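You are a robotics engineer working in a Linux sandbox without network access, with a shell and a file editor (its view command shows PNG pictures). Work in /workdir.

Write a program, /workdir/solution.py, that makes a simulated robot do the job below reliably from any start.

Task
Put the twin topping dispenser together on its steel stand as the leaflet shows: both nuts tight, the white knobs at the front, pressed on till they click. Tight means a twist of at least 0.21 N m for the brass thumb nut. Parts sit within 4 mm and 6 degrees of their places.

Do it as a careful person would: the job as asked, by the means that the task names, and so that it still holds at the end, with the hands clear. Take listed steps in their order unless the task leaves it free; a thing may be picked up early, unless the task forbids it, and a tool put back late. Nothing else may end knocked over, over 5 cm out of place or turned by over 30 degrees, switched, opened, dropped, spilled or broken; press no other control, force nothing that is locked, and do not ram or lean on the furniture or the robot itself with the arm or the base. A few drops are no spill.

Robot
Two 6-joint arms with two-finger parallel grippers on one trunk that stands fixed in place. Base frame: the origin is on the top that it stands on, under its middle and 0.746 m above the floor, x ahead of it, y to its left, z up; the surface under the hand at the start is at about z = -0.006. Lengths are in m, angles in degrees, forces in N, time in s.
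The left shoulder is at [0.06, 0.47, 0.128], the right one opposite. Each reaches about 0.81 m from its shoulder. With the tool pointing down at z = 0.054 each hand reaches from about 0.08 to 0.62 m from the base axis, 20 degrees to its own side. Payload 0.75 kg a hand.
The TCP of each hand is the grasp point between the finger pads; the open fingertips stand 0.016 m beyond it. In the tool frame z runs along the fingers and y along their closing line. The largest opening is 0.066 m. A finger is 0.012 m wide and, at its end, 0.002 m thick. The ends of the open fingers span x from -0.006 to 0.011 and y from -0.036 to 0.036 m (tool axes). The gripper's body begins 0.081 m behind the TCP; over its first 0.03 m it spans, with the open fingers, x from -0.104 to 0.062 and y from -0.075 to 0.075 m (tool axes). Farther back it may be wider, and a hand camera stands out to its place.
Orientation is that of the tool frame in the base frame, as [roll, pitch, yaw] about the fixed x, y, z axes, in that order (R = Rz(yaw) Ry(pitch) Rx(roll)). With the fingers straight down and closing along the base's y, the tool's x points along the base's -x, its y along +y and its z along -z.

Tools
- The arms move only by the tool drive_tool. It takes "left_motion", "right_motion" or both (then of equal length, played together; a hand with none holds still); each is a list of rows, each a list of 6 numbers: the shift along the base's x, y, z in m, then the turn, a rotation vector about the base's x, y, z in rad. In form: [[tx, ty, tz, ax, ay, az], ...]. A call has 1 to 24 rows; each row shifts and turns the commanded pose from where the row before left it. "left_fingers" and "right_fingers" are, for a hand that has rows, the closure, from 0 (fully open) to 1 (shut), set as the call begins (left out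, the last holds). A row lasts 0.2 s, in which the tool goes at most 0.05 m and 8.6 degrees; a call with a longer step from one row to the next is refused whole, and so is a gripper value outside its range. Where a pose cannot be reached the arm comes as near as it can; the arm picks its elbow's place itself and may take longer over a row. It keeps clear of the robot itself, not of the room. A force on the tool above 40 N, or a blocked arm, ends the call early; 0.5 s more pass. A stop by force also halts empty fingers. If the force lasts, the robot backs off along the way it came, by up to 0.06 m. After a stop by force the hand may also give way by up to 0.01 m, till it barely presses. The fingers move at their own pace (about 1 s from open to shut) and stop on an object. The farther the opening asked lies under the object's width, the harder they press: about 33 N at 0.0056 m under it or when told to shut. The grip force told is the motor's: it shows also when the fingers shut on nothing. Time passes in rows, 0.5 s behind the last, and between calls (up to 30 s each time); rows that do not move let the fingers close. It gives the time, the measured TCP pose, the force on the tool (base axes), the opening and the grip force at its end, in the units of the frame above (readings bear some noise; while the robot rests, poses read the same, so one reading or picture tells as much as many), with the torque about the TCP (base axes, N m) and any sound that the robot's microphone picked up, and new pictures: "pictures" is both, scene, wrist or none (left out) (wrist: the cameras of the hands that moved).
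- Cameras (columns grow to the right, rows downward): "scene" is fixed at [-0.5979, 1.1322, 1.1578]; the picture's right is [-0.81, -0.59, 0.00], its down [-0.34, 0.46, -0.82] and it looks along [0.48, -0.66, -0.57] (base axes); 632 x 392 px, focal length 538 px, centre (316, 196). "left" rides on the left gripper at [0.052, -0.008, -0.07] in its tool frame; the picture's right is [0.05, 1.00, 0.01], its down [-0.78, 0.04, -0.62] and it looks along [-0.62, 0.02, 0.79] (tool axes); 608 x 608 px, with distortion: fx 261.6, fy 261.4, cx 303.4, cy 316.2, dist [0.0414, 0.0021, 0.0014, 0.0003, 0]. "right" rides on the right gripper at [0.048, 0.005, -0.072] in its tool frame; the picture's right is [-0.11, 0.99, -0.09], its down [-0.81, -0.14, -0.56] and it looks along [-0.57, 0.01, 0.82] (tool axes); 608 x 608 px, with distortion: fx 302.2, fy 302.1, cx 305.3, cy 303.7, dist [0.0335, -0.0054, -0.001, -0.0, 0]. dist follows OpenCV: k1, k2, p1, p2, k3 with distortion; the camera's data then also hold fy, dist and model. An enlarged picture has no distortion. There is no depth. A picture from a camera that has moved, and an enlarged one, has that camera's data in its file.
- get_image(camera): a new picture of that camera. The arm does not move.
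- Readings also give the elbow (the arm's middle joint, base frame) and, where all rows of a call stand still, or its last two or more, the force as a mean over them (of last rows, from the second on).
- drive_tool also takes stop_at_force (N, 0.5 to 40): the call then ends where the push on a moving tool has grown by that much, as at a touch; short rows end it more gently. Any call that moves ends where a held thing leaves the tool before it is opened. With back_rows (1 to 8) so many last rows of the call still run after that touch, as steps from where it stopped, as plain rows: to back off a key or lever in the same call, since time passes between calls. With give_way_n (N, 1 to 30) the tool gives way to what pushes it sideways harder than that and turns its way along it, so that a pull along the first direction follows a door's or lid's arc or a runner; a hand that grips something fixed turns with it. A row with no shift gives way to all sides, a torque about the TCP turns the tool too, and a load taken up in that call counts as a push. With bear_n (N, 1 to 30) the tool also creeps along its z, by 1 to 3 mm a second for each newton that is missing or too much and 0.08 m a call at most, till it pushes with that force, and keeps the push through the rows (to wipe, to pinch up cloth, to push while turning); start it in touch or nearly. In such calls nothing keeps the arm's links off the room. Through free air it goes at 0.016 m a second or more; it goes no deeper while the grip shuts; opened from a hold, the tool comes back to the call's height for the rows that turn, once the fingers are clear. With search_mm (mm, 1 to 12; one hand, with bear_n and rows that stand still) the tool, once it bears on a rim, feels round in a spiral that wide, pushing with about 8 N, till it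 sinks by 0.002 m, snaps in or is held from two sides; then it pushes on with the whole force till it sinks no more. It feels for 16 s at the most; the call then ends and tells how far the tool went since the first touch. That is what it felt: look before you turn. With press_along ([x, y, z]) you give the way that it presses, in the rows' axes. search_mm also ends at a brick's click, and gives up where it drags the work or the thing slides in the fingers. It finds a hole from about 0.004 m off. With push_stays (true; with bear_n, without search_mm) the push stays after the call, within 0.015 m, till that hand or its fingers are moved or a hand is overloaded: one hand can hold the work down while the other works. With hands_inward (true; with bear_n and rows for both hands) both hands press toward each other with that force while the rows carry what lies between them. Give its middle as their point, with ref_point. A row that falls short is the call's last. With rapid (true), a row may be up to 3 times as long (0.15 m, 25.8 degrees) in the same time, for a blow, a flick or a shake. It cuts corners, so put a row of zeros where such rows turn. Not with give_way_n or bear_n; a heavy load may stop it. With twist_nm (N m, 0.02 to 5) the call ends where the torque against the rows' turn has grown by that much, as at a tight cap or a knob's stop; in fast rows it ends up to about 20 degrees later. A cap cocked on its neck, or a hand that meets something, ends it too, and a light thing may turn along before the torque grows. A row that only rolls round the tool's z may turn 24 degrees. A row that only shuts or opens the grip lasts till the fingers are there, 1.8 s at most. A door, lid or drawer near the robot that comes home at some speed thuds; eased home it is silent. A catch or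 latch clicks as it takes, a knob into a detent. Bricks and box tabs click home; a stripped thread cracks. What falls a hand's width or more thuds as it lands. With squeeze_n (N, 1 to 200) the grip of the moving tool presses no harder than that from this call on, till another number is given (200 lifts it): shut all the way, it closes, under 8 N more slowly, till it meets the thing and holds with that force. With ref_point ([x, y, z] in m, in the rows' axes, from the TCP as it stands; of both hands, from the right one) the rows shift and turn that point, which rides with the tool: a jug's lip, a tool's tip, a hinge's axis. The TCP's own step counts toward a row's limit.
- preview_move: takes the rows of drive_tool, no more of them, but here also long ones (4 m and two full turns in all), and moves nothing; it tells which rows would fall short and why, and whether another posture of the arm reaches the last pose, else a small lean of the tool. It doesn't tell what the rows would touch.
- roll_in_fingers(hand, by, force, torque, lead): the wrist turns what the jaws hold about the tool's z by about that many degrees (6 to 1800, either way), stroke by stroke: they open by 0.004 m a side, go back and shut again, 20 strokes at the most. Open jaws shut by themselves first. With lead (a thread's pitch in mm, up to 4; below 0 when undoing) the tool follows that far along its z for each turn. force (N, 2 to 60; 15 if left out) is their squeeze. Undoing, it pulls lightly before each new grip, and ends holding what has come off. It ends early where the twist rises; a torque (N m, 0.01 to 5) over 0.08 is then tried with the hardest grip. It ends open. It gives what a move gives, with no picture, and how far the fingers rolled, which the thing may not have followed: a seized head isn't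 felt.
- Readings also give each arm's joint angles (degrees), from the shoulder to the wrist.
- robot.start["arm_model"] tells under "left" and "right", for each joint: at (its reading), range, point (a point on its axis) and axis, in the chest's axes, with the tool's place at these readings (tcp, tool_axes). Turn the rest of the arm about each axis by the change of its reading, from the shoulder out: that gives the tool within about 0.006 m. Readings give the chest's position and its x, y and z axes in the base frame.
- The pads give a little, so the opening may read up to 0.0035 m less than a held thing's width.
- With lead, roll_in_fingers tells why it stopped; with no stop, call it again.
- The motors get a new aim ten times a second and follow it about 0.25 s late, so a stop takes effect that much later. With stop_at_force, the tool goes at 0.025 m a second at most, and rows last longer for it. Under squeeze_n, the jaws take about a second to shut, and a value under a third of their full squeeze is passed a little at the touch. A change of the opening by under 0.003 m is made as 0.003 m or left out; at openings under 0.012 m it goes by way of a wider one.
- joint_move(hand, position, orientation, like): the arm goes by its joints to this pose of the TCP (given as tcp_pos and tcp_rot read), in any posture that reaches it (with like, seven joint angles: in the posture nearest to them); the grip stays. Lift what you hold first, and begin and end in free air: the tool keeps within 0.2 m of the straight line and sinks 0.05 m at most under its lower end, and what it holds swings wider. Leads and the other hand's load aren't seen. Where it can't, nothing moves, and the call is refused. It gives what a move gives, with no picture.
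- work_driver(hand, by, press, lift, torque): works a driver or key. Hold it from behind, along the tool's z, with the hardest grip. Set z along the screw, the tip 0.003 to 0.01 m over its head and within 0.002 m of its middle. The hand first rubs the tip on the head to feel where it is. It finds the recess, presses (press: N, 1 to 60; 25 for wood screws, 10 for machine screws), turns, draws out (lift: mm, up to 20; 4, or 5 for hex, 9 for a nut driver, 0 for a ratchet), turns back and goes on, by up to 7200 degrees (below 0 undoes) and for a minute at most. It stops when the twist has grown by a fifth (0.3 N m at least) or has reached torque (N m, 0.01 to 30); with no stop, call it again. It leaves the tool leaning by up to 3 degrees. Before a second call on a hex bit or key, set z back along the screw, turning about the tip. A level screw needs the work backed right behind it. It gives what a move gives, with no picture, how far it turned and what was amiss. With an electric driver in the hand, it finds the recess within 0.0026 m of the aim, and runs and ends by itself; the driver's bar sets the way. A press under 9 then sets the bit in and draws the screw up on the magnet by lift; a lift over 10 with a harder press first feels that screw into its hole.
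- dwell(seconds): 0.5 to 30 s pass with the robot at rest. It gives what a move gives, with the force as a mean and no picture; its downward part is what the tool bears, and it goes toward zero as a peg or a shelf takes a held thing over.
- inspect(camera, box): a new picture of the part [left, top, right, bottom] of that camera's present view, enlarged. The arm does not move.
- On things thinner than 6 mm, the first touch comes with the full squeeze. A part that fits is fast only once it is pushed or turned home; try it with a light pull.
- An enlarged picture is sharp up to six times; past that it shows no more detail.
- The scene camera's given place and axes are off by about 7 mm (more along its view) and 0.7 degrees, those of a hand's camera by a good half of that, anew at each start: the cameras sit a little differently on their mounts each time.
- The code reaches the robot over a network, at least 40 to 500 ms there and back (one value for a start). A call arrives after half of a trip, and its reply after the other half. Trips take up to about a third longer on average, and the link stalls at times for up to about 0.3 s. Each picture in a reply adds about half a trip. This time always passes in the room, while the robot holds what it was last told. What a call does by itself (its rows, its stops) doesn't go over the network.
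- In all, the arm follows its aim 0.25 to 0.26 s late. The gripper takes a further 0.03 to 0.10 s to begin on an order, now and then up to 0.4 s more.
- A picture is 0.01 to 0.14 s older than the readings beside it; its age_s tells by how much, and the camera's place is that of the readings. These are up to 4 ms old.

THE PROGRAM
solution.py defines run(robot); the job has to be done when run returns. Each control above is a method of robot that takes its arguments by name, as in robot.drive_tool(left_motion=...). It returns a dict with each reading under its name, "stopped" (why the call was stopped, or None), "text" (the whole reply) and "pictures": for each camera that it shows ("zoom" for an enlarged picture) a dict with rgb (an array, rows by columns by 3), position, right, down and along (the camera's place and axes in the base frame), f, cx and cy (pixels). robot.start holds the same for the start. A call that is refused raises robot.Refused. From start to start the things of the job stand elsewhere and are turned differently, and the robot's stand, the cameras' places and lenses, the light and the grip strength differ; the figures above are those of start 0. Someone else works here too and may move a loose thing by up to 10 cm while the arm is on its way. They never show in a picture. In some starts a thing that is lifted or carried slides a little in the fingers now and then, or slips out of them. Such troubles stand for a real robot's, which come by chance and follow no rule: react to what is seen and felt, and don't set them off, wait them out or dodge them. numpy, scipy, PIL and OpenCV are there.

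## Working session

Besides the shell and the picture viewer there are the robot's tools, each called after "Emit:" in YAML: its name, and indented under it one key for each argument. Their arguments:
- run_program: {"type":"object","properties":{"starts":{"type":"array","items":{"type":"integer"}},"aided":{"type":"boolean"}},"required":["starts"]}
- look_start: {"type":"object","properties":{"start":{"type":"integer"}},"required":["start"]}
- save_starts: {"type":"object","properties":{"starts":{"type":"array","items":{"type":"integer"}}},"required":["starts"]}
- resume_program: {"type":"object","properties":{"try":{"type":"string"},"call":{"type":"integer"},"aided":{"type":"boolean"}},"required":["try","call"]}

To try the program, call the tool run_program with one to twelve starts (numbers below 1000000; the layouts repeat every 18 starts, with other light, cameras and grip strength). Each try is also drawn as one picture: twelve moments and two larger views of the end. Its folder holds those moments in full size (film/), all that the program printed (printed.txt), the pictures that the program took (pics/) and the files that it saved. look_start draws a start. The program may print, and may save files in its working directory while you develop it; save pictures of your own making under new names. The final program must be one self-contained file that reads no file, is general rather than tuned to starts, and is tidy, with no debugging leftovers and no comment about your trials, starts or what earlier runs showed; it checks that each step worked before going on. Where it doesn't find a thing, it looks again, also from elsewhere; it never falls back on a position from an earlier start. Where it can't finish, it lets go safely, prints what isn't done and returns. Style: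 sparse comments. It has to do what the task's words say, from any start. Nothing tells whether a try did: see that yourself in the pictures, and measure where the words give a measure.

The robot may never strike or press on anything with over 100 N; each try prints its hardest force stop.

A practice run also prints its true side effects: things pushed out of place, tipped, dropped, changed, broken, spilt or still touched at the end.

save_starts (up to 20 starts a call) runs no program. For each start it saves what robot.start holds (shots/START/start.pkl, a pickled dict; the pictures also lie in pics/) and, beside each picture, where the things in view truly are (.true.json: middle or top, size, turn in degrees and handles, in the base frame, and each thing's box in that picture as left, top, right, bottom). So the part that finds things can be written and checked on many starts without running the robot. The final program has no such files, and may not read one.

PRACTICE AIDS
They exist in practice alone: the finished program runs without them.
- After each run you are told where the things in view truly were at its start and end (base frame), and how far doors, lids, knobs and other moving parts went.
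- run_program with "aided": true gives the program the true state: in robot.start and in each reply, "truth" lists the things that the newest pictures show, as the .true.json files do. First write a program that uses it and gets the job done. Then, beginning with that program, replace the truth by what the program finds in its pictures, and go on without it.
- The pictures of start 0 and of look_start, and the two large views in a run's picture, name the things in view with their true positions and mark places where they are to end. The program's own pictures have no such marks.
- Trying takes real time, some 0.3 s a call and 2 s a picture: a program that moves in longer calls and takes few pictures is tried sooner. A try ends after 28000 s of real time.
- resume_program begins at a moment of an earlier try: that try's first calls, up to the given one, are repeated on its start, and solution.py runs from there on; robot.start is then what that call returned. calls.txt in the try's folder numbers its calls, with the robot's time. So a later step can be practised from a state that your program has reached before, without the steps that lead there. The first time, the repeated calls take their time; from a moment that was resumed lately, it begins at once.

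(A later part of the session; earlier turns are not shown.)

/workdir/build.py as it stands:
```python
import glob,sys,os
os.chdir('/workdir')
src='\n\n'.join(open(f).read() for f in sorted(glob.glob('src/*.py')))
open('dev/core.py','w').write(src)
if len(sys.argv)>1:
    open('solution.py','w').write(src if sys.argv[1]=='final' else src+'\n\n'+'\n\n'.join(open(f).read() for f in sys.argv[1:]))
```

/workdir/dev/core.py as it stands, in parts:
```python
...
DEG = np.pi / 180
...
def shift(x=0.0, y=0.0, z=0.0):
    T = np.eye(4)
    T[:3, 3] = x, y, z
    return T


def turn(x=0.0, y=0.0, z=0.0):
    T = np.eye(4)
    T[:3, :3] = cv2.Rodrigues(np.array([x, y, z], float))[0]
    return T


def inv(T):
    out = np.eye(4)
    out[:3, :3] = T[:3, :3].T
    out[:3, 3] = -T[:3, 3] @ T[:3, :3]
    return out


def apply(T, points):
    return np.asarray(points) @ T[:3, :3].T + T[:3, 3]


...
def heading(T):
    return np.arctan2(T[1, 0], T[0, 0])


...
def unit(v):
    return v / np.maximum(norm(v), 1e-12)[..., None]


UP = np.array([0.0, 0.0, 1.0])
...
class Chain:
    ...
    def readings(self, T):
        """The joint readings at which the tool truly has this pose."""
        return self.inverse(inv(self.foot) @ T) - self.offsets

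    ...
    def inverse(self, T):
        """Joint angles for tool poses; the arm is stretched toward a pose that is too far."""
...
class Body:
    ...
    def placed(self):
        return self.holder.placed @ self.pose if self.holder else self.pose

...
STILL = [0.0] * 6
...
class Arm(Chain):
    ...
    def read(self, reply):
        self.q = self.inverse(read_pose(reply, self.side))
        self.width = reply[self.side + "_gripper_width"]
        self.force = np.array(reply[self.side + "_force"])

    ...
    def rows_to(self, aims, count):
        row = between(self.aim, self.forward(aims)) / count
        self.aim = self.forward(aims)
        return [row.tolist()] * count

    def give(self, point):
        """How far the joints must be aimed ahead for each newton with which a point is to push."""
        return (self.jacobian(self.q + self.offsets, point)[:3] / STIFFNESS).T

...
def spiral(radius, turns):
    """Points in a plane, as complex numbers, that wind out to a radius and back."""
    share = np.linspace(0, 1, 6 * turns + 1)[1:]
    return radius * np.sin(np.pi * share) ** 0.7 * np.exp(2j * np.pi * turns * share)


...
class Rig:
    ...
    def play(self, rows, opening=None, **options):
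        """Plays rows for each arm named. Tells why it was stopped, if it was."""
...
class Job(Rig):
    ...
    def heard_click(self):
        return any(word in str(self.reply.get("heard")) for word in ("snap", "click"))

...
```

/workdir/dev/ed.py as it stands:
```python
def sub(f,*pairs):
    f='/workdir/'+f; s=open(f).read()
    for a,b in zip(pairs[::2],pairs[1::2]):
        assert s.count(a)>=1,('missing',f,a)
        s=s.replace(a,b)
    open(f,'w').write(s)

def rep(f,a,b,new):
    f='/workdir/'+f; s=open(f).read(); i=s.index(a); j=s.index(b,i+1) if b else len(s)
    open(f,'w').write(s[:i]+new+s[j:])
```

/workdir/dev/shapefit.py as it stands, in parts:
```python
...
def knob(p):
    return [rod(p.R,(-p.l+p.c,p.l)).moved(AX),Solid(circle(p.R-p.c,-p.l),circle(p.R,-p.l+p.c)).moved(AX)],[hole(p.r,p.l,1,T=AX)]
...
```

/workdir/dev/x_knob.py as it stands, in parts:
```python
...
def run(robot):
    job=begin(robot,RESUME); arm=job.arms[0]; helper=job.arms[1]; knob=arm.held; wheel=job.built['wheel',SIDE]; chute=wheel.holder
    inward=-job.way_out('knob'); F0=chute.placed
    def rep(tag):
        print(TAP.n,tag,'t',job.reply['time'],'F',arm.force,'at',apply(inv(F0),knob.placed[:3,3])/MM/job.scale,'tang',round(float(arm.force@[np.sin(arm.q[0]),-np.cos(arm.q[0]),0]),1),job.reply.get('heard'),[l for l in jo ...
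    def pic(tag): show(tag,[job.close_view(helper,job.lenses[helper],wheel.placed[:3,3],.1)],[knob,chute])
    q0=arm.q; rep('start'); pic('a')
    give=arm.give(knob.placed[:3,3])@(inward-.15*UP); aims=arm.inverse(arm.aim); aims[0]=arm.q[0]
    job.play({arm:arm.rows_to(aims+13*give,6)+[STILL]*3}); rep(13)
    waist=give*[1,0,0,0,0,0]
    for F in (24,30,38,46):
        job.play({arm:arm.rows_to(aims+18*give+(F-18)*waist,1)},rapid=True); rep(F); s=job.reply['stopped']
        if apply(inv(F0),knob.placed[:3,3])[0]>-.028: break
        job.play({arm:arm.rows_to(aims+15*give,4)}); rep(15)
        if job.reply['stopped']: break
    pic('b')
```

Emit:
resume_program:
  try: "037_start11"
  call: 599

```text
start 11: the program ran to its end; ended at 1257 s after 11 calls; force stops 0; side effects: topping knob1 is still touched; picture: runs/043_start11/film.png
truly, at the start (base frame, m): spill dish middle [0.274, -0.265, 0.008], turned -94.0 degrees; dispenser bridge middle [0.219, 0.097, 0.013], turned 90.0 degrees; topping chute middle [0.137, 0.32, 0.026], turned 34.0 degrees; paddle wheel middle [0.333, 0.459, 0.019], turned -110.0 degrees; topping hopper middle [0.546, 0.266, 0.064], turned 64.0 degrees; hopper lid middle [0.493, 0.434, 0.012], turned 33.0 degrees; topping chute middle [0.161, -0.307, 0.026], turned 2.0 degrees; paddle wheel middle [0.366, -0.268, 0.019], turned -84.0 degrees; topping hopper middle [0.566, 0.104, 0.064], turned -31.0 degrees; hopper lid middle [0.476, -0.165, 0.012], turned -142.0 degrees; brass thumb nut middle [0.35, 0.307, 0.006], turned 178.0 degrees; paddle knob middle [0.23, 0.403, 0.02], turned 90.0 degrees; brass thumb nut middle [0.227, -0.143, 0.006], turned 138.0 degrees; paddle knob middle [0.23, 0.335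, 0.02], turned 90.0 degrees; dispenser stand middle [0.365, 0.088, 0.064], turned -81.0 degrees; bridge rest middle [0.212, 0.097, 0.003], turned -88.0 degrees
truly, at the end (base frame, m): spill dish middle [0.366, 0.089, 0.022], turned -81.0 degrees; dispenser bridge middle [0.364, 0.088, 0.113], turned 99.0 degrees; topping chute middle [0.355, 0.141, 0.121], turned 99.0 degrees; paddle wheel middle [0.343, 0.14, 0.148], turned -81.0 degrees; topping hopper middle [0.355, 0.141, 0.206], turned 98.0 degrees; hopper lid middle [0.493, 0.434, 0.012], turned 33.0 degrees; topping chute middle [0.373, 0.036, 0.123], turned -81.0 degrees; paddle wheel middle [0.367, 0.037, 0.152], turned -99.0 degrees; topping hopper middle [0.382, 0.039, 0.208], turned -81.0 degrees; brass thumb nut middle [0.345, 0.219, 0.126], turned 74.0 degrees; paddle knob middle [0.23, 0.403, 0.021], turned 90.0 degrees; brass thumb nut middle [0.385, -0.044, 0.126], turned 136.0 degrees; paddle knob middle [0.33, 0.031, 0.155], turned -81.0 degrees; dispenser stand middle [0.365, 0.088, 0.064], turned -81.0 degrees; bridge rest middle [0.212, 0.097, 0.003], turned -88.0 degrees; leaflet middle [0.656, -0.209, 0.124], turned -91.0 degrees
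599 start t 1241.7 F [-1.5 -4.2 -1.8] at [-44.22  -0.25  52.98] tang 2.5 None []
601 13 t 1245.7 F [-12.1  -2.8  -0.4] at [-42.04   0.52  54.59] tang 12.4 None []
602 24 t 1246.9 F [-1.   1.3 -1.5] at [-41.38   0.58  56.7 ] tang 0.6 snap ['heard: snap', 'stopped in row 1 (left hand): the arm was blocked; the commanded pose is now the measured one']
603 15 t 1248.4 F [-16.2   0.4   4.1] at [-39.66   1.28  57.07] tang 15.6 None []
604 30 t 1249.5 F [-1.4  0.  -1. ] at [-40.52   0.67  57.13] tang 1.4 None ['stopped in row 1 (left hand): the arm was blocked; the commanded pose is now the measured one']
605 15 t 1251.0 F [-13.5  -5.4   4.1] at [-39.94   1.25  56.52] tang 14.4 None []
606 38 t 1252.2 F [-0.8 -0.2 -0.7] at [-40.59   0.75  56.68] tang 0.8 None ['stopped in row 1 (left hand): the arm was blocked; the commanded pose is now the measured one']
607 15 t 1253.6 F [-12.8  -1.4   3.1] at [-40.09   1.42  56.46] tang 12.8 None []
608 46 t 1254.8 F [-0.1  1.3 -0.9] at [-40.91   1.05  56.88] tang -0.2 None ['stopped in row 1 (left hand): the arm was blocked; the commanded pose is now the measured one']
609 15 t 1256.2 F [-12.9  -2.4   3.1] at [-39.96   1.69  56.72] tang 13.1 None []
```

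```bash
cd /workdir; python3 - <<'E'
exec(open('/workdir/dev/ed.py').read())
rep('dev/x_knob.py',"    give=arm.give",None,"""    p=knob.placed[:3,3]; G=arm.give(p); aims=arm.inverse(arm.aim); aims[0]=arm.q[0]; out=unit((p-arm.shoulder)*[1,1,0]); print('radial.in',out@inward)
    for F in (8,11,13,14.5,16,17.5,19,20.5,22,24,26,28):
        f=min(F,13)*inward+max(F-13,0)*out/(out@inward)-.4*F*UP
        job.play({arm:arm.rows_to(aims+G@f,4 if F==8 else 2)+[STILL]*3}); rep(F); s=job.reply['stopped']
        if s or apply(inv(F0),knob.placed[:3,3])[0]>-.033: break
    pic('b')
""")
E
python3 build.py dev/x_dev.py dev/x_knob.py
```

```text
(no output)
```

Emit:
resume_program:
  try: "037_start11"
  call: 599

```text
start 11: the program ran to its end; ended at 1264 s after 14 calls; force stops 0; side effects: topping knob1 is still touched; picture: runs/044_start11/film.png
truly, at the start (base frame, m): spill dish middle [0.274, -0.265, 0.008], turned -94.0 degrees; dispenser bridge middle [0.219, 0.097, 0.013], turned 90.0 degrees; topping chute middle [0.137, 0.32, 0.026], turned 34.0 degrees; paddle wheel middle [0.333, 0.459, 0.019], turned -110.0 degrees; topping hopper middle [0.546, 0.266, 0.064], turned 64.0 degrees; hopper lid middle [0.493, 0.434, 0.012], turned 33.0 degrees; topping chute middle [0.161, -0.307, 0.026], turned 2.0 degrees; paddle wheel middle [0.366, -0.268, 0.019], turned -84.0 degrees; topping hopper middle [0.566, 0.104, 0.064], turned -31.0 degrees; hopper lid middle [0.476, -0.165, 0.012], turned -142.0 degrees; brass thumb nut middle [0.35, 0.307, 0.006], turned 178.0 degrees; paddle knob middle [0.23, 0.403, 0.02], turned 90.0 degrees; brass thumb nut middle [0.227, -0.143, 0.006], turned 138.0 degrees; paddle knob middle [0.23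, 0.335, 0.02], turned 90.0 degrees; dispenser stand middle [0.365, 0.088, 0.064], turned -81.0 degrees; bridge rest middle [0.212, 0.097, 0.003], turned -88.0 degrees
truly, at the end (base frame, m): spill dish middle [0.366, 0.089, 0.022], turned -81.0 degrees; dispenser bridge middle [0.364, 0.088, 0.113], turned 99.0 degrees; topping chute middle [0.355, 0.141, 0.121], turned 99.0 degrees; paddle wheel middle [0.344, 0.14, 0.148], turned -81.0 degrees; topping hopper middle [0.355, 0.141, 0.206], turned 98.0 degrees; hopper lid middle [0.493, 0.434, 0.012], turned 33.0 degrees; topping chute middle [0.374, 0.034, 0.126], turned -81.0 degrees; paddle wheel middle [0.368, 0.03, 0.154], turned -101.0 degrees; topping hopper middle [0.383, 0.027, 0.21], turned -81.0 degrees; brass thumb nut middle [0.345, 0.219, 0.126], turned 74.0 degrees; paddle knob middle [0.23, 0.403, 0.021], turned 90.0 degrees; brass thumb nut middle [0.385, -0.044, 0.126], turned 136.0 degrees; paddle knob middle [0.331, 0.023, 0.156], turned -80.0 degrees; dispenser stand middle [0.365, 0.088, 0.064], turned -81.0 degrees; bridge rest middle [0.212, 0.097, 0.003], turned -88.0 degrees; leaflet middle [0.656, -0.209, 0.124], turned -91.0 degrees
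599 start t 1241.7 F [-1.5 -4.2 -1.8] at [-44.22  -0.25  52.98] tang 2.5 None []
radial.in 0.37154419110316095
601 8 t 1245.3 F [-7.2 -1.8 -1.6] at [-43.51   0.16  52.27] tang 7.4 None []
602 11 t 1246.9 F [-10.4  -4.3   0.9] at [-43.27   0.51  52.28] tang 11.1 None []
603 13 t 1248.6 F [-11.6  -3.4   1.8] at [-43.16   0.59  52.49] tang 12.1 None []
604 14.5 t 1250.2 F [-13.4  -1.5   1.8] at [-42.61   0.5   53.24] tang 13.4 None []
605 16 t 1251.9 F [-13.1  -3.6   3. ] at [-42.1   -0.45  54.13] tang 13.6 None []
606 17.5 t 1253.6 F [-14.   -0.9   2.7] at [-42.16  -0.82  54.11] tang 13.8 None []
607 19 t 1255.2 F [-15.3  -0.2   3.4] at [-42.15  -2.02  54.76] tang 14.9 None []
608 20.5 t 1256.9 F [-14.6   2.3   4. ] at [-41.38  -2.66  55.75] tang 13.6 None []
609 22 t 1258.5 F [-17.5   6.    2.2] at [-41.07  -3.08  56.28] tang 15.5 None []
610 24 t 1260.2 F [-17.9   6.8   3.7] at [-40.8   -3.72  56.86] tang 15.6 None []
611 26 t 1261.9 F [-17.6   9.9   3.7] at [-40.38  -4.68  57.59] tang 14.6 None []
612 28 t 1263.5 F [-19.6  11.3   4.3] at [-40.17  -6.4   58.47] tang 16.1 snap ['heard: snap']
```

```bash
cd /workdir; python3 - <<'E'
exec(open('/workdir/dev/ed.py').read())
rep('dev/x_knob.py',"    for F in (8,",None,"""    for F in (8,11,13,14,15,16,17,18,19,20,22):
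        f=F*inward-.45*F*UP
        job.play({arm:arm.rows_to(aims+G@f,4 if F==8 else 1)+[STILL]*6}); rep(F); s=job.reply['stopped']
        if job.heard_click() or s or apply(inv(F0),knob.placed[:3,3])[0]>-.033: break
    pic('b')
""")
E
python3 build.py dev/x_dev.py dev/x_knob.py
```

```text
(no output)
```

Emit:
resume_program:
  try: "037_start11"
  call: 599

```text
start 11: the program ran to its end; ended at 1262 s after 11 calls; force stops 0; side effects: topping knob1 is still touched; picture: runs/045_start11/film.png
truly, at the start (base frame, m): spill dish middle [0.274, -0.265, 0.008], turned -94.0 degrees; dispenser bridge middle [0.219, 0.097, 0.013], turned 90.0 degrees; topping chute middle [0.137, 0.32, 0.026], turned 34.0 degrees; paddle wheel middle [0.333, 0.459, 0.019], turned -110.0 degrees; topping hopper middle [0.546, 0.266, 0.064], turned 64.0 degrees; hopper lid middle [0.493, 0.434, 0.012], turned 33.0 degrees; topping chute middle [0.161, -0.307, 0.026], turned 2.0 degrees; paddle wheel middle [0.366, -0.268, 0.019], turned -84.0 degrees; topping hopper middle [0.566, 0.104, 0.064], turned -31.0 degrees; hopper lid middle [0.476, -0.165, 0.012], turned -142.0 degrees; brass thumb nut middle [0.35, 0.307, 0.006], turned 178.0 degrees; paddle knob middle [0.23, 0.403, 0.02], turned 90.0 degrees; brass thumb nut middle [0.227, -0.143, 0.006], turned 138.0 degrees; paddle knob middle [0.23, 0.335, 0.02], turned 90.0 degrees; dispenser stand middle [0.365, 0.088, 0.064], turned -81.0 degrees; bridge rest middle [0.212, 0.097, 0.003], turned -88.0 degrees
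truly, at the end (base frame, m): spill dish middle [0.366, 0.089, 0.022], turned -81.0 degrees; dispenser bridge middle [0.364, 0.088, 0.113], turned 99.0 degrees; topping chute middle [0.355, 0.141, 0.121], turned 99.0 degrees; paddle wheel middle [0.343, 0.14, 0.148], turned -81.0 degrees; topping hopper middle [0.355, 0.141, 0.206], turned 98.0 degrees; hopper lid middle [0.493, 0.434, 0.012], turned 33.0 degrees; topping chute middle [0.373, 0.036, 0.122], turned -81.0 degrees; paddle wheel middle [0.364, 0.036, 0.15], turned -89.0 degrees; topping hopper middle [0.376, 0.037, 0.206], turned -82.0 degrees; brass thumb nut middle [0.345, 0.219, 0.126], turned 74.0 degrees; paddle knob middle [0.23, 0.403, 0.021], turned 90.0 degrees; brass thumb nut middle [0.385, -0.044, 0.126], turned 136.0 degrees; paddle knob middle [0.326, 0.03, 0.152], turned -80.0 degrees; dispenser stand middle [0.365, 0.088, 0.064], turned -81.0 degrees; bridge rest middle [0.212, 0.097, 0.003], turned -88.0 degrees; leaflet middle [0.656, -0.209, 0.124], turned -91.0 degrees
599 start t 1241.7 F [-1.5 -4.2 -1.8] at [-44.22  -0.25  52.98] tang 2.5 None []
radial.in 0.37154419110316095
601 8 t 1245.8 F [-6.3 -5.9 -0.9] at [-43.49   0.24  52.49] tang 7.5 None []
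602 11 t 1247.9 F [-9.8 -4.7  1.5] at [-43.17   0.49  52.61] tang 10.6 None []
603 13 t 1249.9 F [-10.8  -6.8   2.9] at [-43.08   0.48  53.09] tang 12.1 None []
604 14 t 1252.0 F [-13.7  -4.4   1.9] at [-42.97   0.54  53.08] tang 14.4 None []
605 15 t 1254.1 F [-12.6  -7.1   3.3] at [-42.47   0.75  53.56] tang 13.9 None []
606 16 t 1256.1 F [-14.1  -6.9   2.7] at [-42.06   0.98  54.03] tang 15.4 None []
607 17 t 1258.2 F [-16.7  -3.8   3. ] at [-42.07   1.58  54.29] tang 17.1 None []
608 18 t 1260.2 F [-18.3  -3.1   3.8] at [-41.5    1.69  55.03] tang 18.5 None []
609 19 t 1261.5 F [-1.5  1.7 -0.6] at [-43.38   0.5   55.06] tang 1.0 None ['stopped in row 3 (left hand): the arm was blocked; the commanded pose is now the measured one']
```

```bash
cd /workdir; python3 - <<'E'
exec(open('/workdir/dev/ed.py').read())
rep('dev/x_knob.py',"    for F in (8,",None,"""    for F in (8,11,13,14,15,16,17,18):
        f=F*inward-.3*F*UP; T=arm.tool; q=arm.q.copy(); P=knob.placed; P=shift(*P[:3,3])@turn(z=heading(F0))
        rows=arm.rows_to(aims+G@f,4 if F==8 else 1)
        for w in spiral(4*DEG,3):
            dq=arm.readings(P@turn(y=w.real)@turn(z=w.imag)@inv(P)@T)-q
            rows+=arm.rows_to(aims+G@f+dq,1)
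        job.play({arm:rows}); rep(F); s=job.reply['stopped']
        if job.heard_click() or s or apply(inv(F0),knob.placed[:3,3])[0]>-.033: break
    pic('b')
""")
E
python3 build.py dev/x_dev.py dev/x_knob.py
```

```text
(no output)
```

Emit:
resume_program:
  try: "037_start11"
  call: 599

```text
start 11: the program ran to its end; ended at 1257 s after 5 calls; force stops 0; side effects: topping knob1 is still touched; picture: runs/046_start11/film.png
truly, at the start (base frame, m): spill dish middle [0.274, -0.265, 0.008], turned -94.0 degrees; dispenser bridge middle [0.219, 0.097, 0.013], turned 90.0 degrees; topping chute middle [0.137, 0.32, 0.026], turned 34.0 degrees; paddle wheel middle [0.333, 0.459, 0.019], turned -110.0 degrees; topping hopper middle [0.546, 0.266, 0.064], turned 64.0 degrees; hopper lid middle [0.493, 0.434, 0.012], turned 33.0 degrees; topping chute middle [0.161, -0.307, 0.026], turned 2.0 degrees; paddle wheel middle [0.366, -0.268, 0.019], turned -84.0 degrees; topping hopper middle [0.566, 0.104, 0.064], turned -31.0 degrees; hopper lid middle [0.476, -0.165, 0.012], turned -142.0 degrees; brass thumb nut middle [0.35, 0.307, 0.006], turned 178.0 degrees; paddle knob middle [0.23, 0.403, 0.02], turned 90.0 degrees; brass thumb nut middle [0.227, -0.143, 0.006], turned 138.0 degrees; paddle knob middle [0.23, 0.335, 0.02], turned 90.0 degrees; dispenser stand middle [0.365, 0.088, 0.064], turned -81.0 degrees; bridge rest middle [0.212, 0.097, 0.003], turned -88.0 degrees
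truly, at the end (base frame, m): spill dish middle [0.366, 0.089, 0.022], turned -81.0 degrees; dispenser bridge middle [0.364, 0.088, 0.113], turned 99.0 degrees; topping chute middle [0.355, 0.141, 0.121], turned 99.0 degrees; paddle wheel middle [0.343, 0.14, 0.148], turned -81.0 degrees; topping hopper middle [0.355, 0.141, 0.206], turned 98.0 degrees; hopper lid middle [0.493, 0.434, 0.012], turned 33.0 degrees; topping chute middle [0.373, 0.036, 0.124], turned -81.0 degrees; paddle wheel middle [0.367, 0.037, 0.152], turned -106.0 degrees; topping hopper middle [0.384, 0.039, 0.208], turned -81.0 degrees; brass thumb nut middle [0.345, 0.219, 0.126], turned 74.0 degrees; paddle knob middle [0.23, 0.403, 0.021], turned 90.0 degrees; brass thumb nut middle [0.385, -0.044, 0.126], turned 136.0 degrees; paddle knob middle [0.331, 0.032, 0.156], turned -81.0 degrees; dispenser stand middle [0.365, 0.088, 0.064], turned -81.0 degrees; bridge rest middle [0.212, 0.097, 0.003], turned -88.0 degrees; leaflet middle [0.656, -0.209, 0.124], turned -91.0 degrees
599 start t 1241.7 F [-1.5 -4.2 -1.8] at [-44.22  -0.25  52.98] tang 2.5 None []
radial.in 0.37154419110316095
601 8 t 1248.2 F [-7.1  0.  -1.8] at [-41.49   1.68  56.42] tang 6.9 None []
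602 11 t 1252.7 F [-10.2   0.5  -0.2] at [-40.9    1.86  57.05] tang 9.8 None []
603 13 t 1257.2 F [-8.4 -0.9 -1.1] at [-38.51   2.09  58.46] tang 8.4 snap ['heard: snap']
```

```bash
cd /workdir; python3 - <<'E'
exec(open('/workdir/dev/ed.py').read())
sub('dev/x_knob.py',"P@turn(y=w.real)@turn(z=w.imag)@inv(P)","P@turn(x=2.5*w.real)@inv(P)","(8,11,13,14,15,16,17,18)","(8,10,11.5,13,14.5,16,17.5)")
E
python3 build.py dev/x_dev.py dev/x_knob.py
```

```text
(no output)
```

Emit:
resume_program:
  try: "037_start11"
  call: 599

```text
start 11: the program crashed; ended at 1243 s after 2 calls; force stops 0; side effects: topping knob1 is still touched; picture: runs/047_start11/film.png
truly, at the start (base frame, m): spill dish middle [0.274, -0.265, 0.008], turned -94.0 degrees; dispenser bridge middle [0.219, 0.097, 0.013], turned 90.0 degrees; topping chute middle [0.137, 0.32, 0.026], turned 34.0 degrees; paddle wheel middle [0.333, 0.459, 0.019], turned -110.0 degrees; topping hopper middle [0.546, 0.266, 0.064], turned 64.0 degrees; hopper lid middle [0.493, 0.434, 0.012], turned 33.0 degrees; topping chute middle [0.161, -0.307, 0.026], turned 2.0 degrees; paddle wheel middle [0.366, -0.268, 0.019], turned -84.0 degrees; topping hopper middle [0.566, 0.104, 0.064], turned -31.0 degrees; hopper lid middle [0.476, -0.165, 0.012], turned -142.0 degrees; brass thumb nut middle [0.35, 0.307, 0.006], turned 178.0 degrees; paddle knob middle [0.23, 0.403, 0.02], turned 90.0 degrees; brass thumb nut middle [0.227, -0.143, 0.006], turned 138.0 degrees; paddle knob middle [0.23, 0.335, 0.02], turned 90.0 degrees; dispenser stand middle [0.365, 0.088, 0.064], turned -81.0 degrees; bridge rest middle [0.212, 0.097, 0.003], turned -88.0 degrees
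truly, at the end (base frame, m): spill dish middle [0.366, 0.089, 0.022], turned -81.0 degrees; dispenser bridge middle [0.364, 0.088, 0.113], turned 99.0 degrees; topping chute middle [0.355, 0.141, 0.121], turned 99.0 degrees; paddle wheel middle [0.343, 0.14, 0.148], turned -81.0 degrees; topping hopper middle [0.355, 0.141, 0.206], turned 98.0 degrees; hopper lid middle [0.493, 0.434, 0.012], turned 33.0 degrees; topping chute middle [0.372, 0.036, 0.121], turned -81.0 degrees; paddle wheel middle [0.364, 0.035, 0.149], turned -86.0 degrees; topping hopper middle [0.375, 0.036, 0.206], turned -82.0 degrees; brass thumb nut middle [0.345, 0.219, 0.126], turned 74.0 degrees; paddle knob middle [0.23, 0.403, 0.021], turned 90.0 degrees; brass thumb nut middle [0.385, -0.044, 0.126], turned 136.0 degrees; paddle knob middle [0.326, 0.029, 0.15], turned -80.0 degrees; dispenser stand middle [0.365, 0.088, 0.064], turned -81.0 degrees; bridge rest middle [0.212, 0.097, 0.003], turned -88.0 degrees; leaflet middle [0.656, -0.209, 0.124], turned -91.0 degrees
599 start t 1241.7 F [-1.5 -4.2 -1.8] at [-44.22  -0.25  52.98] tang 2.5 None []
radial.in 0.37154419110316095
Traceback (most recent call last):
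  File "solution.py", line 2121, in run
    job.play({arm:rows}); rep(F); s=job.reply['stopped']
    ~~~~~~~~^^^^^^^^^^^^
  File "solution.py", line 1155, in play
    if self.call("drive_tool", **options)["stopped"]:
       ~~~~~~~~~^^^^^^^^^^^^^^^^^^^^^^^^^
  File "solution.py", line 1137, in call
    self.reply = getattr(self.robot, tool)(**arguments)
                 ~~~~~~~~~~~~~~~~~~~~~~~~~^^^^^^^^^^^^^
  File "solution.py", line 2044, in f
    s.n+=1; r=getattr(s.r,name)(**k); s.log+=[(name,dict(k),r)]*(s.n<40)
              ~~~~~~~~~~~~~~~~~^^^^^
Refused: row 12 steps farther than a row can; nothing moved
```

```bash
cd /workdir; sed -i 's/2.5\*w.real/1.8*w.real/' dev/x_knob.py; python3 build.py dev/x_dev.py dev/x_knob.py
```

```text
(no output)
```

Emit:
resume_program:
  try: "037_start11"
  call: 599

```text
start 11: the program ran to its end; ended at 1266 s after 7 calls; force stops 0; side effects: topping knob1 is still touched; picture: runs/048_start11/film.png
truly, at the start (base frame, m): spill dish middle [0.274, -0.265, 0.008], turned -94.0 degrees; dispenser bridge middle [0.219, 0.097, 0.013], turned 90.0 degrees; topping chute middle [0.137, 0.32, 0.026], turned 34.0 degrees; paddle wheel middle [0.333, 0.459, 0.019], turned -110.0 degrees; topping hopper middle [0.546, 0.266, 0.064], turned 64.0 degrees; hopper lid middle [0.493, 0.434, 0.012], turned 33.0 degrees; topping chute middle [0.161, -0.307, 0.026], turned 2.0 degrees; paddle wheel middle [0.366, -0.268, 0.019], turned -84.0 degrees; topping hopper middle [0.566, 0.104, 0.064], turned -31.0 degrees; hopper lid middle [0.476, -0.165, 0.012], turned -142.0 degrees; brass thumb nut middle [0.35, 0.307, 0.006], turned 178.0 degrees; paddle knob middle [0.23, 0.403, 0.02], turned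 90.0 degrees; brass thumb nut middle [0.227, -0.143, 0.006], turned 138.0 degrees; paddle knob middle [0.23, 0.335, 0.02], turned 90.0 degrees; dispenser stand middle [0.365, 0.088, 0.064], turned -81.0 degrees; bridge rest middle [0.212, 0.097, 0.003], turned -88.0 degrees
truly, at the end (base frame, m): spill dish middle [0.366, 0.089, 0.022], turned -81.0 degrees; dispenser bridge middle [0.364, 0.088, 0.113], turned 99.0 degrees; topping chute middle [0.355, 0.141, 0.121], turned 99.0 degrees; paddle wheel middle [0.343, 0.14, 0.148], turned -81.0 degrees; topping hopper middle [0.355, 0.141, 0.206], turned 98.0 degrees; hopper lid middle [0.493, 0.434, 0.012], turned 33.0 degrees; topping chute middle [0.373, 0.037, 0.124], turned -81.0 degrees; paddle wheel middle [0.367, 0.037, 0.153], turned -100.0 degrees; topping hopper middle [0.384, 0.039, 0.208], turned -82.0 degrees; brass thumb nut middle [0.345, 0.219, 0.126], turned 74.0 degrees; paddle knob middle [0.23, 0.403, 0.021], turned 90.0 degrees; brass thumb nut middle [0.385, -0.044, 0.126], turned 136.0 degrees; paddle knob middle [0.331, 0.032, 0.156], turned -81.0 degrees; dispenser stand middle [0.365, 0.088, 0.064], turned -81.0 degrees; bridge rest middle [0.212, 0.097, 0.003], turned -88.0 degrees; leaflet middle [0.656, -0.209, 0.124], turned -91.0 degrees
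599 start t 1241.7 F [-1.5 -4.2 -1.8] at [-44.22  -0.25  52.98] tang 2.5 None []
radial.in 0.37154419110316095
601 8 t 1248.3 F [-6.4 -1.3  0. ] at [-40.8    2.14  59.49] tang 6.5 None []
602 10 t 1252.8 F [-8.   1.4 -0.9] at [-41.02   2.34  58.38] tang 7.4 None []
603 11.5 t 1257.3 F [-8.7 -2.5 -0.2] at [-40.67   2.25  58.19] tang 9.0 None []
604 13 t 1261.7 F [-11.1   0.4   0.5] at [-40.32   2.15  58.54] tang 10.6 None []
605 14.5 t 1266.2 F [-11.   -2.1   1.4] at [-39.47   2.13  58.24] tang 11.2 snap ['heard: snap']
```

```bash
cd /workdir; cat src/40_fit.py; cat src/45_find.py
```

```text
# ---------------------------------------------------------------- fitting shapes to edges

class Body:
    """A shape with a pose: in the base frame or, while an arm or another body holds it, in that one's frame."""

    def __init__(self, kind, shape, pose):
        self.kind, self.shape, self.pose = kind, shape, pose
        self.holder, self.agreement = None, 0.0

    @property
    def placed(self):
        return self.holder.placed @ self.pose if self.holder else self.pose

    def frame(self, view):
        return self.holder.pose_in(view) if self.holder else np.eye(4)

    def pose_in(self, view):
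        return self.frame(view) @ self.pose

    def hand_to(self, holder):
        self.pose, self.holder = inv(holder.placed) @ self.placed if holder else self.placed, holder

    def stack(self):
        """This body and those that it rests on."""
        return [self] + (self.holder.stack() if isinstance(self.holder, Body) else [])


def hidden(eye, points, blockers):
    """Which points lie behind one of the (shape, pose) pairs."""
    out = np.zeros(len(points), bool)
    rays = points - eye
    for shape, pose in blockers:
        middle = apply(pose, shape.middle) - eye
        nearest = np.clip(rays @ middle / np.sum(rays * rays, 1), 0, 1)[:, None] * rays
        near = np.flatnonzero(~out & (norm(nearest - middle) < shape.radius))
        if len(near):
            back = inv(pose)
            out[near] = shape.hides(apply(back, eye), apply(back, points[near])).any(1)
    return out


class Outline:
    """The edge points of a body that a view shows, and the picture's edges beside each."""

    def __init__(self, view, body, others=(), gap=3.5):
        self.view, self.body = view, body
        shape, pose = body.shape, body.pose_in(view)
        eye = apply(inv(pose), view.eye)
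        index = shape.facing(eye)
        points = apply(pose, shape.points[index])
        pixels = view.project(points)
        along = view.project(apply(pose, shape.points[index] + shape.tangents[index] * 1e-4)) - pixels
        run = np.cumsum(norm(along) * shape.lengths[index] / 1e-4) // gap
        keep = np.flatnonzero((np.diff(run, prepend=-1) > 0) & view.shows(pixels, 5))
        if len(keep):
            keep = keep[sample(view.fingers, pixels[None, keep])[0] == 0]
            keep = keep[~shape.hides(eye, shape.points[index[keep]]).any(1)]
            blockers = [(b.shape, b.pose_in(view)) for b in others if b is not body] + view.links
            keep = keep[~hidden(view.eye, points[keep], blockers)]
        self.index, self.pixels, self.along = index[keep], pixels[keep], unit(along[keep])
        self.across = self.along[:, ::-1] * [1, -1]
        self.pixel_size = view.pixel_size(apply(pose, shape.middle))

    def __len__(self):
        return len(self.index)

    def search(self, reach):
        """Finds the edges within so many pixels: their offsets across the outline, and their clearness from 0 to 1."""
        steps = np.arange(-reach - 2, reach + 3)
        spots = (self.pixels[:, None, None] + self.along[:, None, None] * np.arange(-2.4, 3, 1.6)[:, None, None]
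                 + self.across[:, None, None] * steps[:, None])
        strips = sample(self.view.tones, spots.reshape(len(self), -1, 2)).reshape(len(self), 4, -1, 3).mean(1)
        slope = norm(strips[:, 2:] - strips[:, :-2])
        before, here, after = slope[:, :-2], slope[:, 1:-1], slope[:, 2:]
        strongest = cv2.dilate(slope, np.ones((1, 7)))[:, 1:-1]
        peak = (here > before) & (here >= after) & (here > 0.3 * strongest)
        strength = np.maximum(here - self.view.grain, 0) * peak
        self.clearness = strength / (strength + 2 * self.view.grain + 4)
        self.offsets = steps[2:-2] + np.clip(vertex_offset(before, here, after), -0.5, 0.5)
        return self

    def points(self):
        return apply(self.body.pose_in(self.view), self.body.shape.points[self.index])

    def misses(self, tolerance):
        """Each point's distance to its likeliest edge, in pixels, and that edge's weight."""
        moved = np.sum((self.view.project(self.points()) - self.pixels) * self.across, 1)
        gaps = self.offsets - moved[:, None]
        likely = self.clearness * np.exp(-0.5 * (gaps / tolerance) ** 2)
        best = np.arange(len(self)), likely.argmax(1)
        return gaps[best], likely[best]

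    def gradients(self):
        points = self.points()
        moved = self.view.project(points[:, None] + np.eye(3) * 1e-5) - self.view.project(points)[:, None]
        return np.sum(moved * self.across[:, None], 2) / 1e-5


VIEW_SPREAD = np.repeat([0.7 * MM, 0.12 * DEG], 3)
ADRIFT = np.repeat([3 * MM, 3 * DEG], 3)
LYING = np.array([20 * MM, 20 * MM, 0.7 * MM, 0.05 * DEG, 0.05 * DEG, 20 * DEG])


def fit(spreads, views, others=(), start=3 * MM, end=0.3 * MM, steady=True):
    """Moves bodies till their outlines lie on the pictures' edges.

    Each body is tied to its present pose by its spread, given in the base frame. Unless the views are steady they are
    corrected as well, which makes the bodies' poses exact relative to each other.
    """
    bodies = list(spreads)
    stations = {}
    for view in views:
        stations.setdefault(view.joints[view.arm].round(3).tobytes(), []).append(view)
    stiffness = np.concatenate(list(spreads.values()) + [VIEW_SPREAD * (1e-3 if steady else 1)] * len(stations)) ** -2
    state = np.zeros(len(stiffness))
    for tolerance in np.geomspace(start, end, int(np.log2(start / end) * 1.3) + 2):
        outlines = []
        for (j, station), body in itertools.product(enumerate(stations.values(), len(bodies)), bodies):
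            stack = [b for b in body.stack() if b in spreads]
            columns = np.concatenate([6 * i + np.arange(6) for i in [j, *map(bodies.index, stack)]])
            for outline in filter(None, (Outline(view, body, others) for view in station)):
                width = np.clip(tolerance / outline.pixel_size, 0.8, 16)
                outlines.append((outline.search(int(3 * width) + 2), width, stack, columns))
        for _ in range(4):
            normal, pull = np.diag(stiffness), -stiffness * state
            for outline, width, stack, columns in outlines:
                view, points, slope = outline.view, outline.points(), outline.gradients()
                miss, weight = outline.misses(width)
                pivots = [view.eye] + [b.pose_in(view)[:3, 3] for b in stack]
                effect = np.hstack([np.c_[slope, np.cross(points - pivot, slope)] for pivot in pivots])
                effect[:, :6] *= -1
                weighted = effect.T * weight / (1.5 * width) ** 2
                normal[np.ix_(columns, columns)] += weighted @ effect
                pull[columns] += weighted @ miss
            steps = np.linalg.solve(normal, pull)
            state += steps
            steps = steps.reshape(-1, 6)
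            for body, step in zip(bodies, steps):
                pose = body.pose_in(views[-1])
                axis = pose[:3, :3] @ ROUND_ABOUT.get(body.kind, (0, 0, 0))
                step[3:] -= axis * (axis @ step[3:])
                body.pose = inv(body.frame(views[-1])) @ stepped(pose, step)
            for station, step in zip(stations.values(), steps[len(bodies):]):
                for view in station:
                    view.pose = stepped(view.pose, step)


def agreement(body, views, others=(), tolerance=0.6 * MM):
    """How much of a body's outline lies on edges of the pictures, from 0 to 1."""
    weights = [np.zeros(15)]
    for outline in filter(None, (Outline(view, body, others) for view in views)):
        width = np.clip(tolerance / outline.pixel_size, 0.9, 4)
        weights.append(outline.search(int(3 * width)).misses(width)[1])
    return np.concatenate(weights).mean()


def refit(body, guesses, views, others, good=0.52):
    """Fits a body from one guess of its pose after the other, till it fits well. Tells how well the best one does."""
    results = []
    for body.pose in guesses:
        fit({body: ADRIFT}, views, others, 3.5 * MM, 0.5 * MM)
        results.append((agreement(body, views, others, 0.8 * MM), body.pose))
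        if results[-1][0] > good:
            break
    score, body.pose = max(results, key=lambda result: result[0])
    log("refit", [round(r[0], 2) for r in results]) if len(results) > 1 else None
    return score


def best_views(body, views, others, count):
    shown = np.array([len(Outline(view, body, others)) for view in views])
    return [views[i] for i in np.argsort(-shown)[:count] if shown[i] > 0.25 * shown.max()]
# ---------------------------------------------------------------- finding things on the table

COUNTS = {"stand": 1, "bridge": 1, "dish": 1, "wheel": 2, "nut": 2, "knob": 2, "lid": 2, "chute": 2, "hopper": 2}
# brightness, redness and blueness against the table's, each with its spread
COLOURS = {"table": ((0, 0, 0), (0.25, 0.04, 0.035)),
           "stand": ((0.45, 0.1, 0.08), (0.35, 0.09, 0.09)),
           "leaflet": ((0.3, 0.09, 0.05), (0.3, 0.09, 0.09)),
           "knob": ((0.55, 0.11, 0.08), (0.25, 0.09, 0.09)),
           "bridge": ((-0.4, -0.04, 0.4), (0.45, 0.15, 0.12)),
           "dish": ((-0.75, 0.09, 0.12), (0.45, 0.09, 0.09)),
           "lid": ((-0.6, 0.09, 0.12), (0.45, 0.09, 0.09)),
           "chute": ((-0.65, 0.05, 0.13), (0.45, 0.09, 0.09)),
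           "hopper": ((-0.25, 0.05, 0.12), (0.3, 0.07, 0.07)),
           "wheel": ((-0.45, 1.05, 0.1), (0.5, 0.25, 0.22)),
           "nut": ((-0.3, 0.28, -0.8), (0.4, 0.22, 0.22))}
SURE = 0.36
SCALES = np.arange(0.89, 1.135, 0.01).round(2)
HEIGHTS = {"bridge": 11.3, "wheel": 20, "knob": 22}


def top_colours(views, table):
    """The table and what lies on it, seen from above in the terms of COLOURS; not a number where no view shows it."""
    grid, layers = level_grid(table + 18 * MM), []
    for view in views:
        pixels = view.project(grid)
        seen = view.shows(pixels, 2) & (sample(view.fingers, pixels) == 0) & (view.eye[2] - table > 0.5 * norm(grid - view.eye))
        layer = np.log(sample(view.rgb, pixels).astype(np.float32) + 8)
        if seen.any():
            green = layer[seen] @ [-1, 2, -1]
            layer -= np.median(layer[seen][green >= np.quantile(green, 0.3)], 0)
        layers.append(np.where(seen[..., None], layer, np.nan))
    layers = np.sort(layers, 0)
    median = np.take_along_axis(layers, (np.isfinite(layers).sum(0, keepdims=True) - 1) // 2, 0)[0]
    colours = median @ np.array([[1 / 3, 1, 0], [1 / 3, -1, -1], [1 / 3, 0, 1]])
    colours[..., 0] = np.maximum(colours[..., 0], -0.9)
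    return colours


def table_area(colours):
    bare = cv2.morphologyEx(np.uint8(norm(colours / COLOURS["table"][1]) < 2), cv2.MORPH_OPEN, np.ones((5, 5)))
    patches = cv2.findContours(bare, cv2.RETR_EXTERNAL, cv2.CHAIN_APPROX_SIMPLE)[0]
    inner = [p for p in patches if cv2.contourArea(p) > 300 and np.abs(TOP_Y[0] + CELL * p[..., 0]).min() < 0.45]
    top = cv2.fillConvexPoly(np.zeros_like(bare), cv2.convexHull(np.concatenate(inner)), 1) if inner else bare
    return cv2.dilate(top, np.ones((15, 15)))


def likeness(colours, kind):
    own, table = (np.exp(-0.5 * norm((colours - COLOURS[k][0]) / COLOURS[k][1]) ** 2) for k in (kind, "table"))
    return np.nan_to_num(own / (own + table + 0.1)).astype(np.float32)


def stamp(image, corners, origin, value):
    """Fills the ground under these corners in a map of the table."""
    cells = np.round((corners[:, :2] - origin) / CELL).astype(np.int32)
    return cv2.fillConvexPoly(image, cv2.convexHull(cells[:, ::-1].copy()), value)


def spots(like, shape, count):
    """The places and headings where a map of likeness best has this shape."""
    corners = shape.corners[shape.corners[:, 2] < 0.045]
    half = int(norm(corners[:, :2]).max() / CELL) + 6
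    best, headings = np.full(like.shape, -1.0), np.zeros(like.shape)
    for angle in np.arange(-90, 90, 3 if shape.radius > 0.07 else 15) * DEG:
        inside = stamp(np.zeros((2 * half + 1,) * 2, np.float32), apply(turn(z=angle), corners), -half * CELL, 1)
        around = cv2.dilate(inside, np.ones((9, 9))) - inside
        score = cv2.filter2D(like, -1, inside / inside.sum() - 0.6 * around / around.sum(), borderType=cv2.BORDER_CONSTANT)
        best, headings = np.maximum(best, score), np.where(score > best, angle, headings)
    grid = level_grid(0)
    for _ in range(count):
        peak = np.unravel_index(best.argmax(), best.shape)
        if best[peak] < 0.12:
            return
        yield grid[peak][:2], headings[peak]
        best[norm(grid - grid[peak]) < 0.035] = -1


def edge_field(view):
    """The picture's edges as their doubled directions, spread over a few pixels."""
    if view.field is None:
        dx, dy = (cv2.Sobel(view.tones, cv2.CV_32F, *order, scale=0.25) for order in ((1, 0), (0, 1)))
        doubled = np.stack([(dx * dx - dy * dy).sum(2), 2 * (dx * dy).sum(2)], -1)
        slope = np.sqrt(norm(doubled))
        strength = np.maximum(slope - view.grain, 0)
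        clearness = strength / (cv2.dilate(strength, np.ones((5, 5))) + 2 * view.grain + 4)
        view.field = blur(unit(doubled) * clearness[..., None], 1.0)
    return view.field


def slide(body, views, reach):
    """Shifts a body over the table to where its outline best meets the edges, and tells how well."""
    steps = np.arange(-reach, reach + MM, 2 * MM)
    shifts = np.stack(np.meshgrid(steps, steps), -1).reshape(-1, 2).astype(np.float32)
    total, count = np.zeros(len(shifts)), 10
    for view in views:
        outline = Outline(view, body, gap=6)
        if outline:
            points = outline.points()[:, None]
            motion = (view.project(points + np.eye(3)[:2] * MM) - view.project(points)).astype(np.float32) / MM
            x, y = outline.across.T
            field = sample(edge_field(view), outline.pixels[:, None].astype(np.float32) + shifts @ motion)
            total += np.einsum("psk,kp->s", field, np.float32([x * x - y * y, 2 * x * y]))
            count += len(outline)
    body.pose = shift(*shifts[total.argmax()]) @ body.pose
    return total.max() / count


def headings_to_try(kind, shape, guess):
    if kind in ("stand", "bridge", "dish"):
        return guess + np.arange(-5, 6) * DEG
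    whole = {"nut": DEG, "wheel": 2 * np.pi}.get(kind, np.pi)
    return np.arange(0, whole, 5 * MM / norm(shape.high[:2]))


def best_fitting(trials, views, others, reach, rough_views=4):
    """The one of these roughly placed bodies that the views bear out best."""
    trials = sorted(trials, key=lambda body: -slide(body, views[:rough_views], reach))[:4]
    for body in trials if views else []:
        fit({body: LYING}, views, others, 2 * MM, 0.5 * MM)
        body.agreement = agreement(body, views, others)
    return max(trials, key=lambda body: body.agreement)


def find(kind, count, scale, table, colours, views, others, fixtures):
    """Up to so many bodies of a kind that are not among the others."""
    shape, like = shape_of(kind, scale), likeness(colours, kind) * table_area(colours)
    for taken, pose in fixtures + [(b.shape, b.placed) for b in others]:
        corners = apply(pose, taken.corners)
        if corners[:, 2].min() < table + 0.045:
            stamp(like, corners[corners[:, 2] < table + 0.045], (TOP_X[0], TOP_Y[0]), 0)
    found = []
    for place, guess in spots(like, shape, 14):
        level = shift(*place, table + HEIGHTS.get(kind, 0) * MM * scale)
        if len(found) < count and all(apart(level, b.pose)[0] > 0.75 * shape.radius for b in found):
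            trials = [Body(kind, shape, level @ turn(z=angle)) for angle in headings_to_try(kind, shape, guess)]
            near = best_views(trials[0], views, others + found, 7)
            body = best_fitting(trials, near, others + found, np.clip(shape.radius / 3, 0.014, 0.04))
            if body.agreement > SURE and all(apart(body.pose, b.pose)[0] > 0.025 for b in others + found):
                found.append(body)
    return found


def bored_end(knob, view):
    """Toward which end of its x a knob is open, told by whether the end in view has a dark middle."""
    end = np.sign(apply(inv(knob.pose), view.eye)[0])
    rings = apply(ALONG_X, np.array([circle(radius, 13 * end) for radius in (3, 11.5)]) * knob.shape.high[0] / 13)
    middle, rim = np.median(sample(view.rgb, view.project(apply(knob.pose, rings))).mean(2), 1)
    log("bore", middle / rim, end)
    return end if middle < 0.88 * rim else -end


def rough_scale(table, colours, views):
    """The scale that the dispenser's parts share."""
    scores = np.zeros(len(SCALES))
    for kind in ("stand", "bridge"):
        shape = shape_of(kind, 1.0)
        for place, guess in spots(likeness(colours, kind), shape, 1):
            level = shift(*place, table + HEIGHTS.get(kind, 0) * MM)
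            trials = [Body(kind, shape, level @ turn(z=angle)) for angle in headings_to_try(kind, shape, guess)]
            near = best_views(trials[0], views, [], 4)
            pose = max(trials, key=lambda body: slide(body, near, 0.036)).pose
            scores += [slide(Body(kind, shape_of(kind, scale), pose), near, 0.036) for scale in SCALES]
    return SCALES[scores.argmax()]


def find_leaflet(table, colours, views, stand):
    """The board with the leaflet, found by the long white edge at its foot."""
    white = stamp(likeness(colours, "leaflet"), apply(stand.pose, 1.1 * stand.shape.corners), (TOP_X[0], TOP_Y[0]), 0)
    edges = np.maximum(white - np.roll(white, 6, 0), 0) * (level_grid(0)[..., 0] > 0.3)
    for place, guess in spots(edges * table_area(colours), Shape([box(6, 205, 1)]), 1):
        trials = [Body("leaflet", shape_of("leaflet", scale), shift(*place, table) @ turn(z=guess + angle) @ shift(0.085 * scale))
                  for scale in SCALES for angle in np.linspace(-1.5, 1.5, 4) * DEG]
        near = best_views(trials[len(trials) // 2], views, [], 7)
        yield best_fitting(trials, near, [], 0.024, len(near))


def find_rest(knobs, table, views, others):
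    """The wooden rest on which the knobs lie, across it or lengthwise."""
    trials = [Body("rest", shape_of("rest", scale), shift(*knob.pose[:2, 3], table)
                   @ turn(z=heading(knob.pose) + (quarter + angle) * DEG) @ shift(0.036 * scale))
              for knob in knobs[:1] for quarter in range(0, 360, 90) for angle in range(-12, 13, 4) for scale in SCALES[3:-5:2]]
    if trials:
        return best_fitting(trials, best_views(knobs[0], views, others, 7), others, 0.01)


def growth(bodies, views, others):
    """By what factor the pictures show these bodies larger than their shapes."""
    moment, weight = 0.0, 1e-9
    for body, view in itertools.product(bodies, views):
        outline = Outline(view, body, others)
        if outline:
            miss, trust = outline.search(5).misses(2)
            effect = np.sum(outline.gradients() * (outline.points() - body.pose[:3, 3]), 1)
            moment, weight = moment + trust @ (effect * miss), weight + trust @ effect ** 2
    return 1 + moment / weight
```

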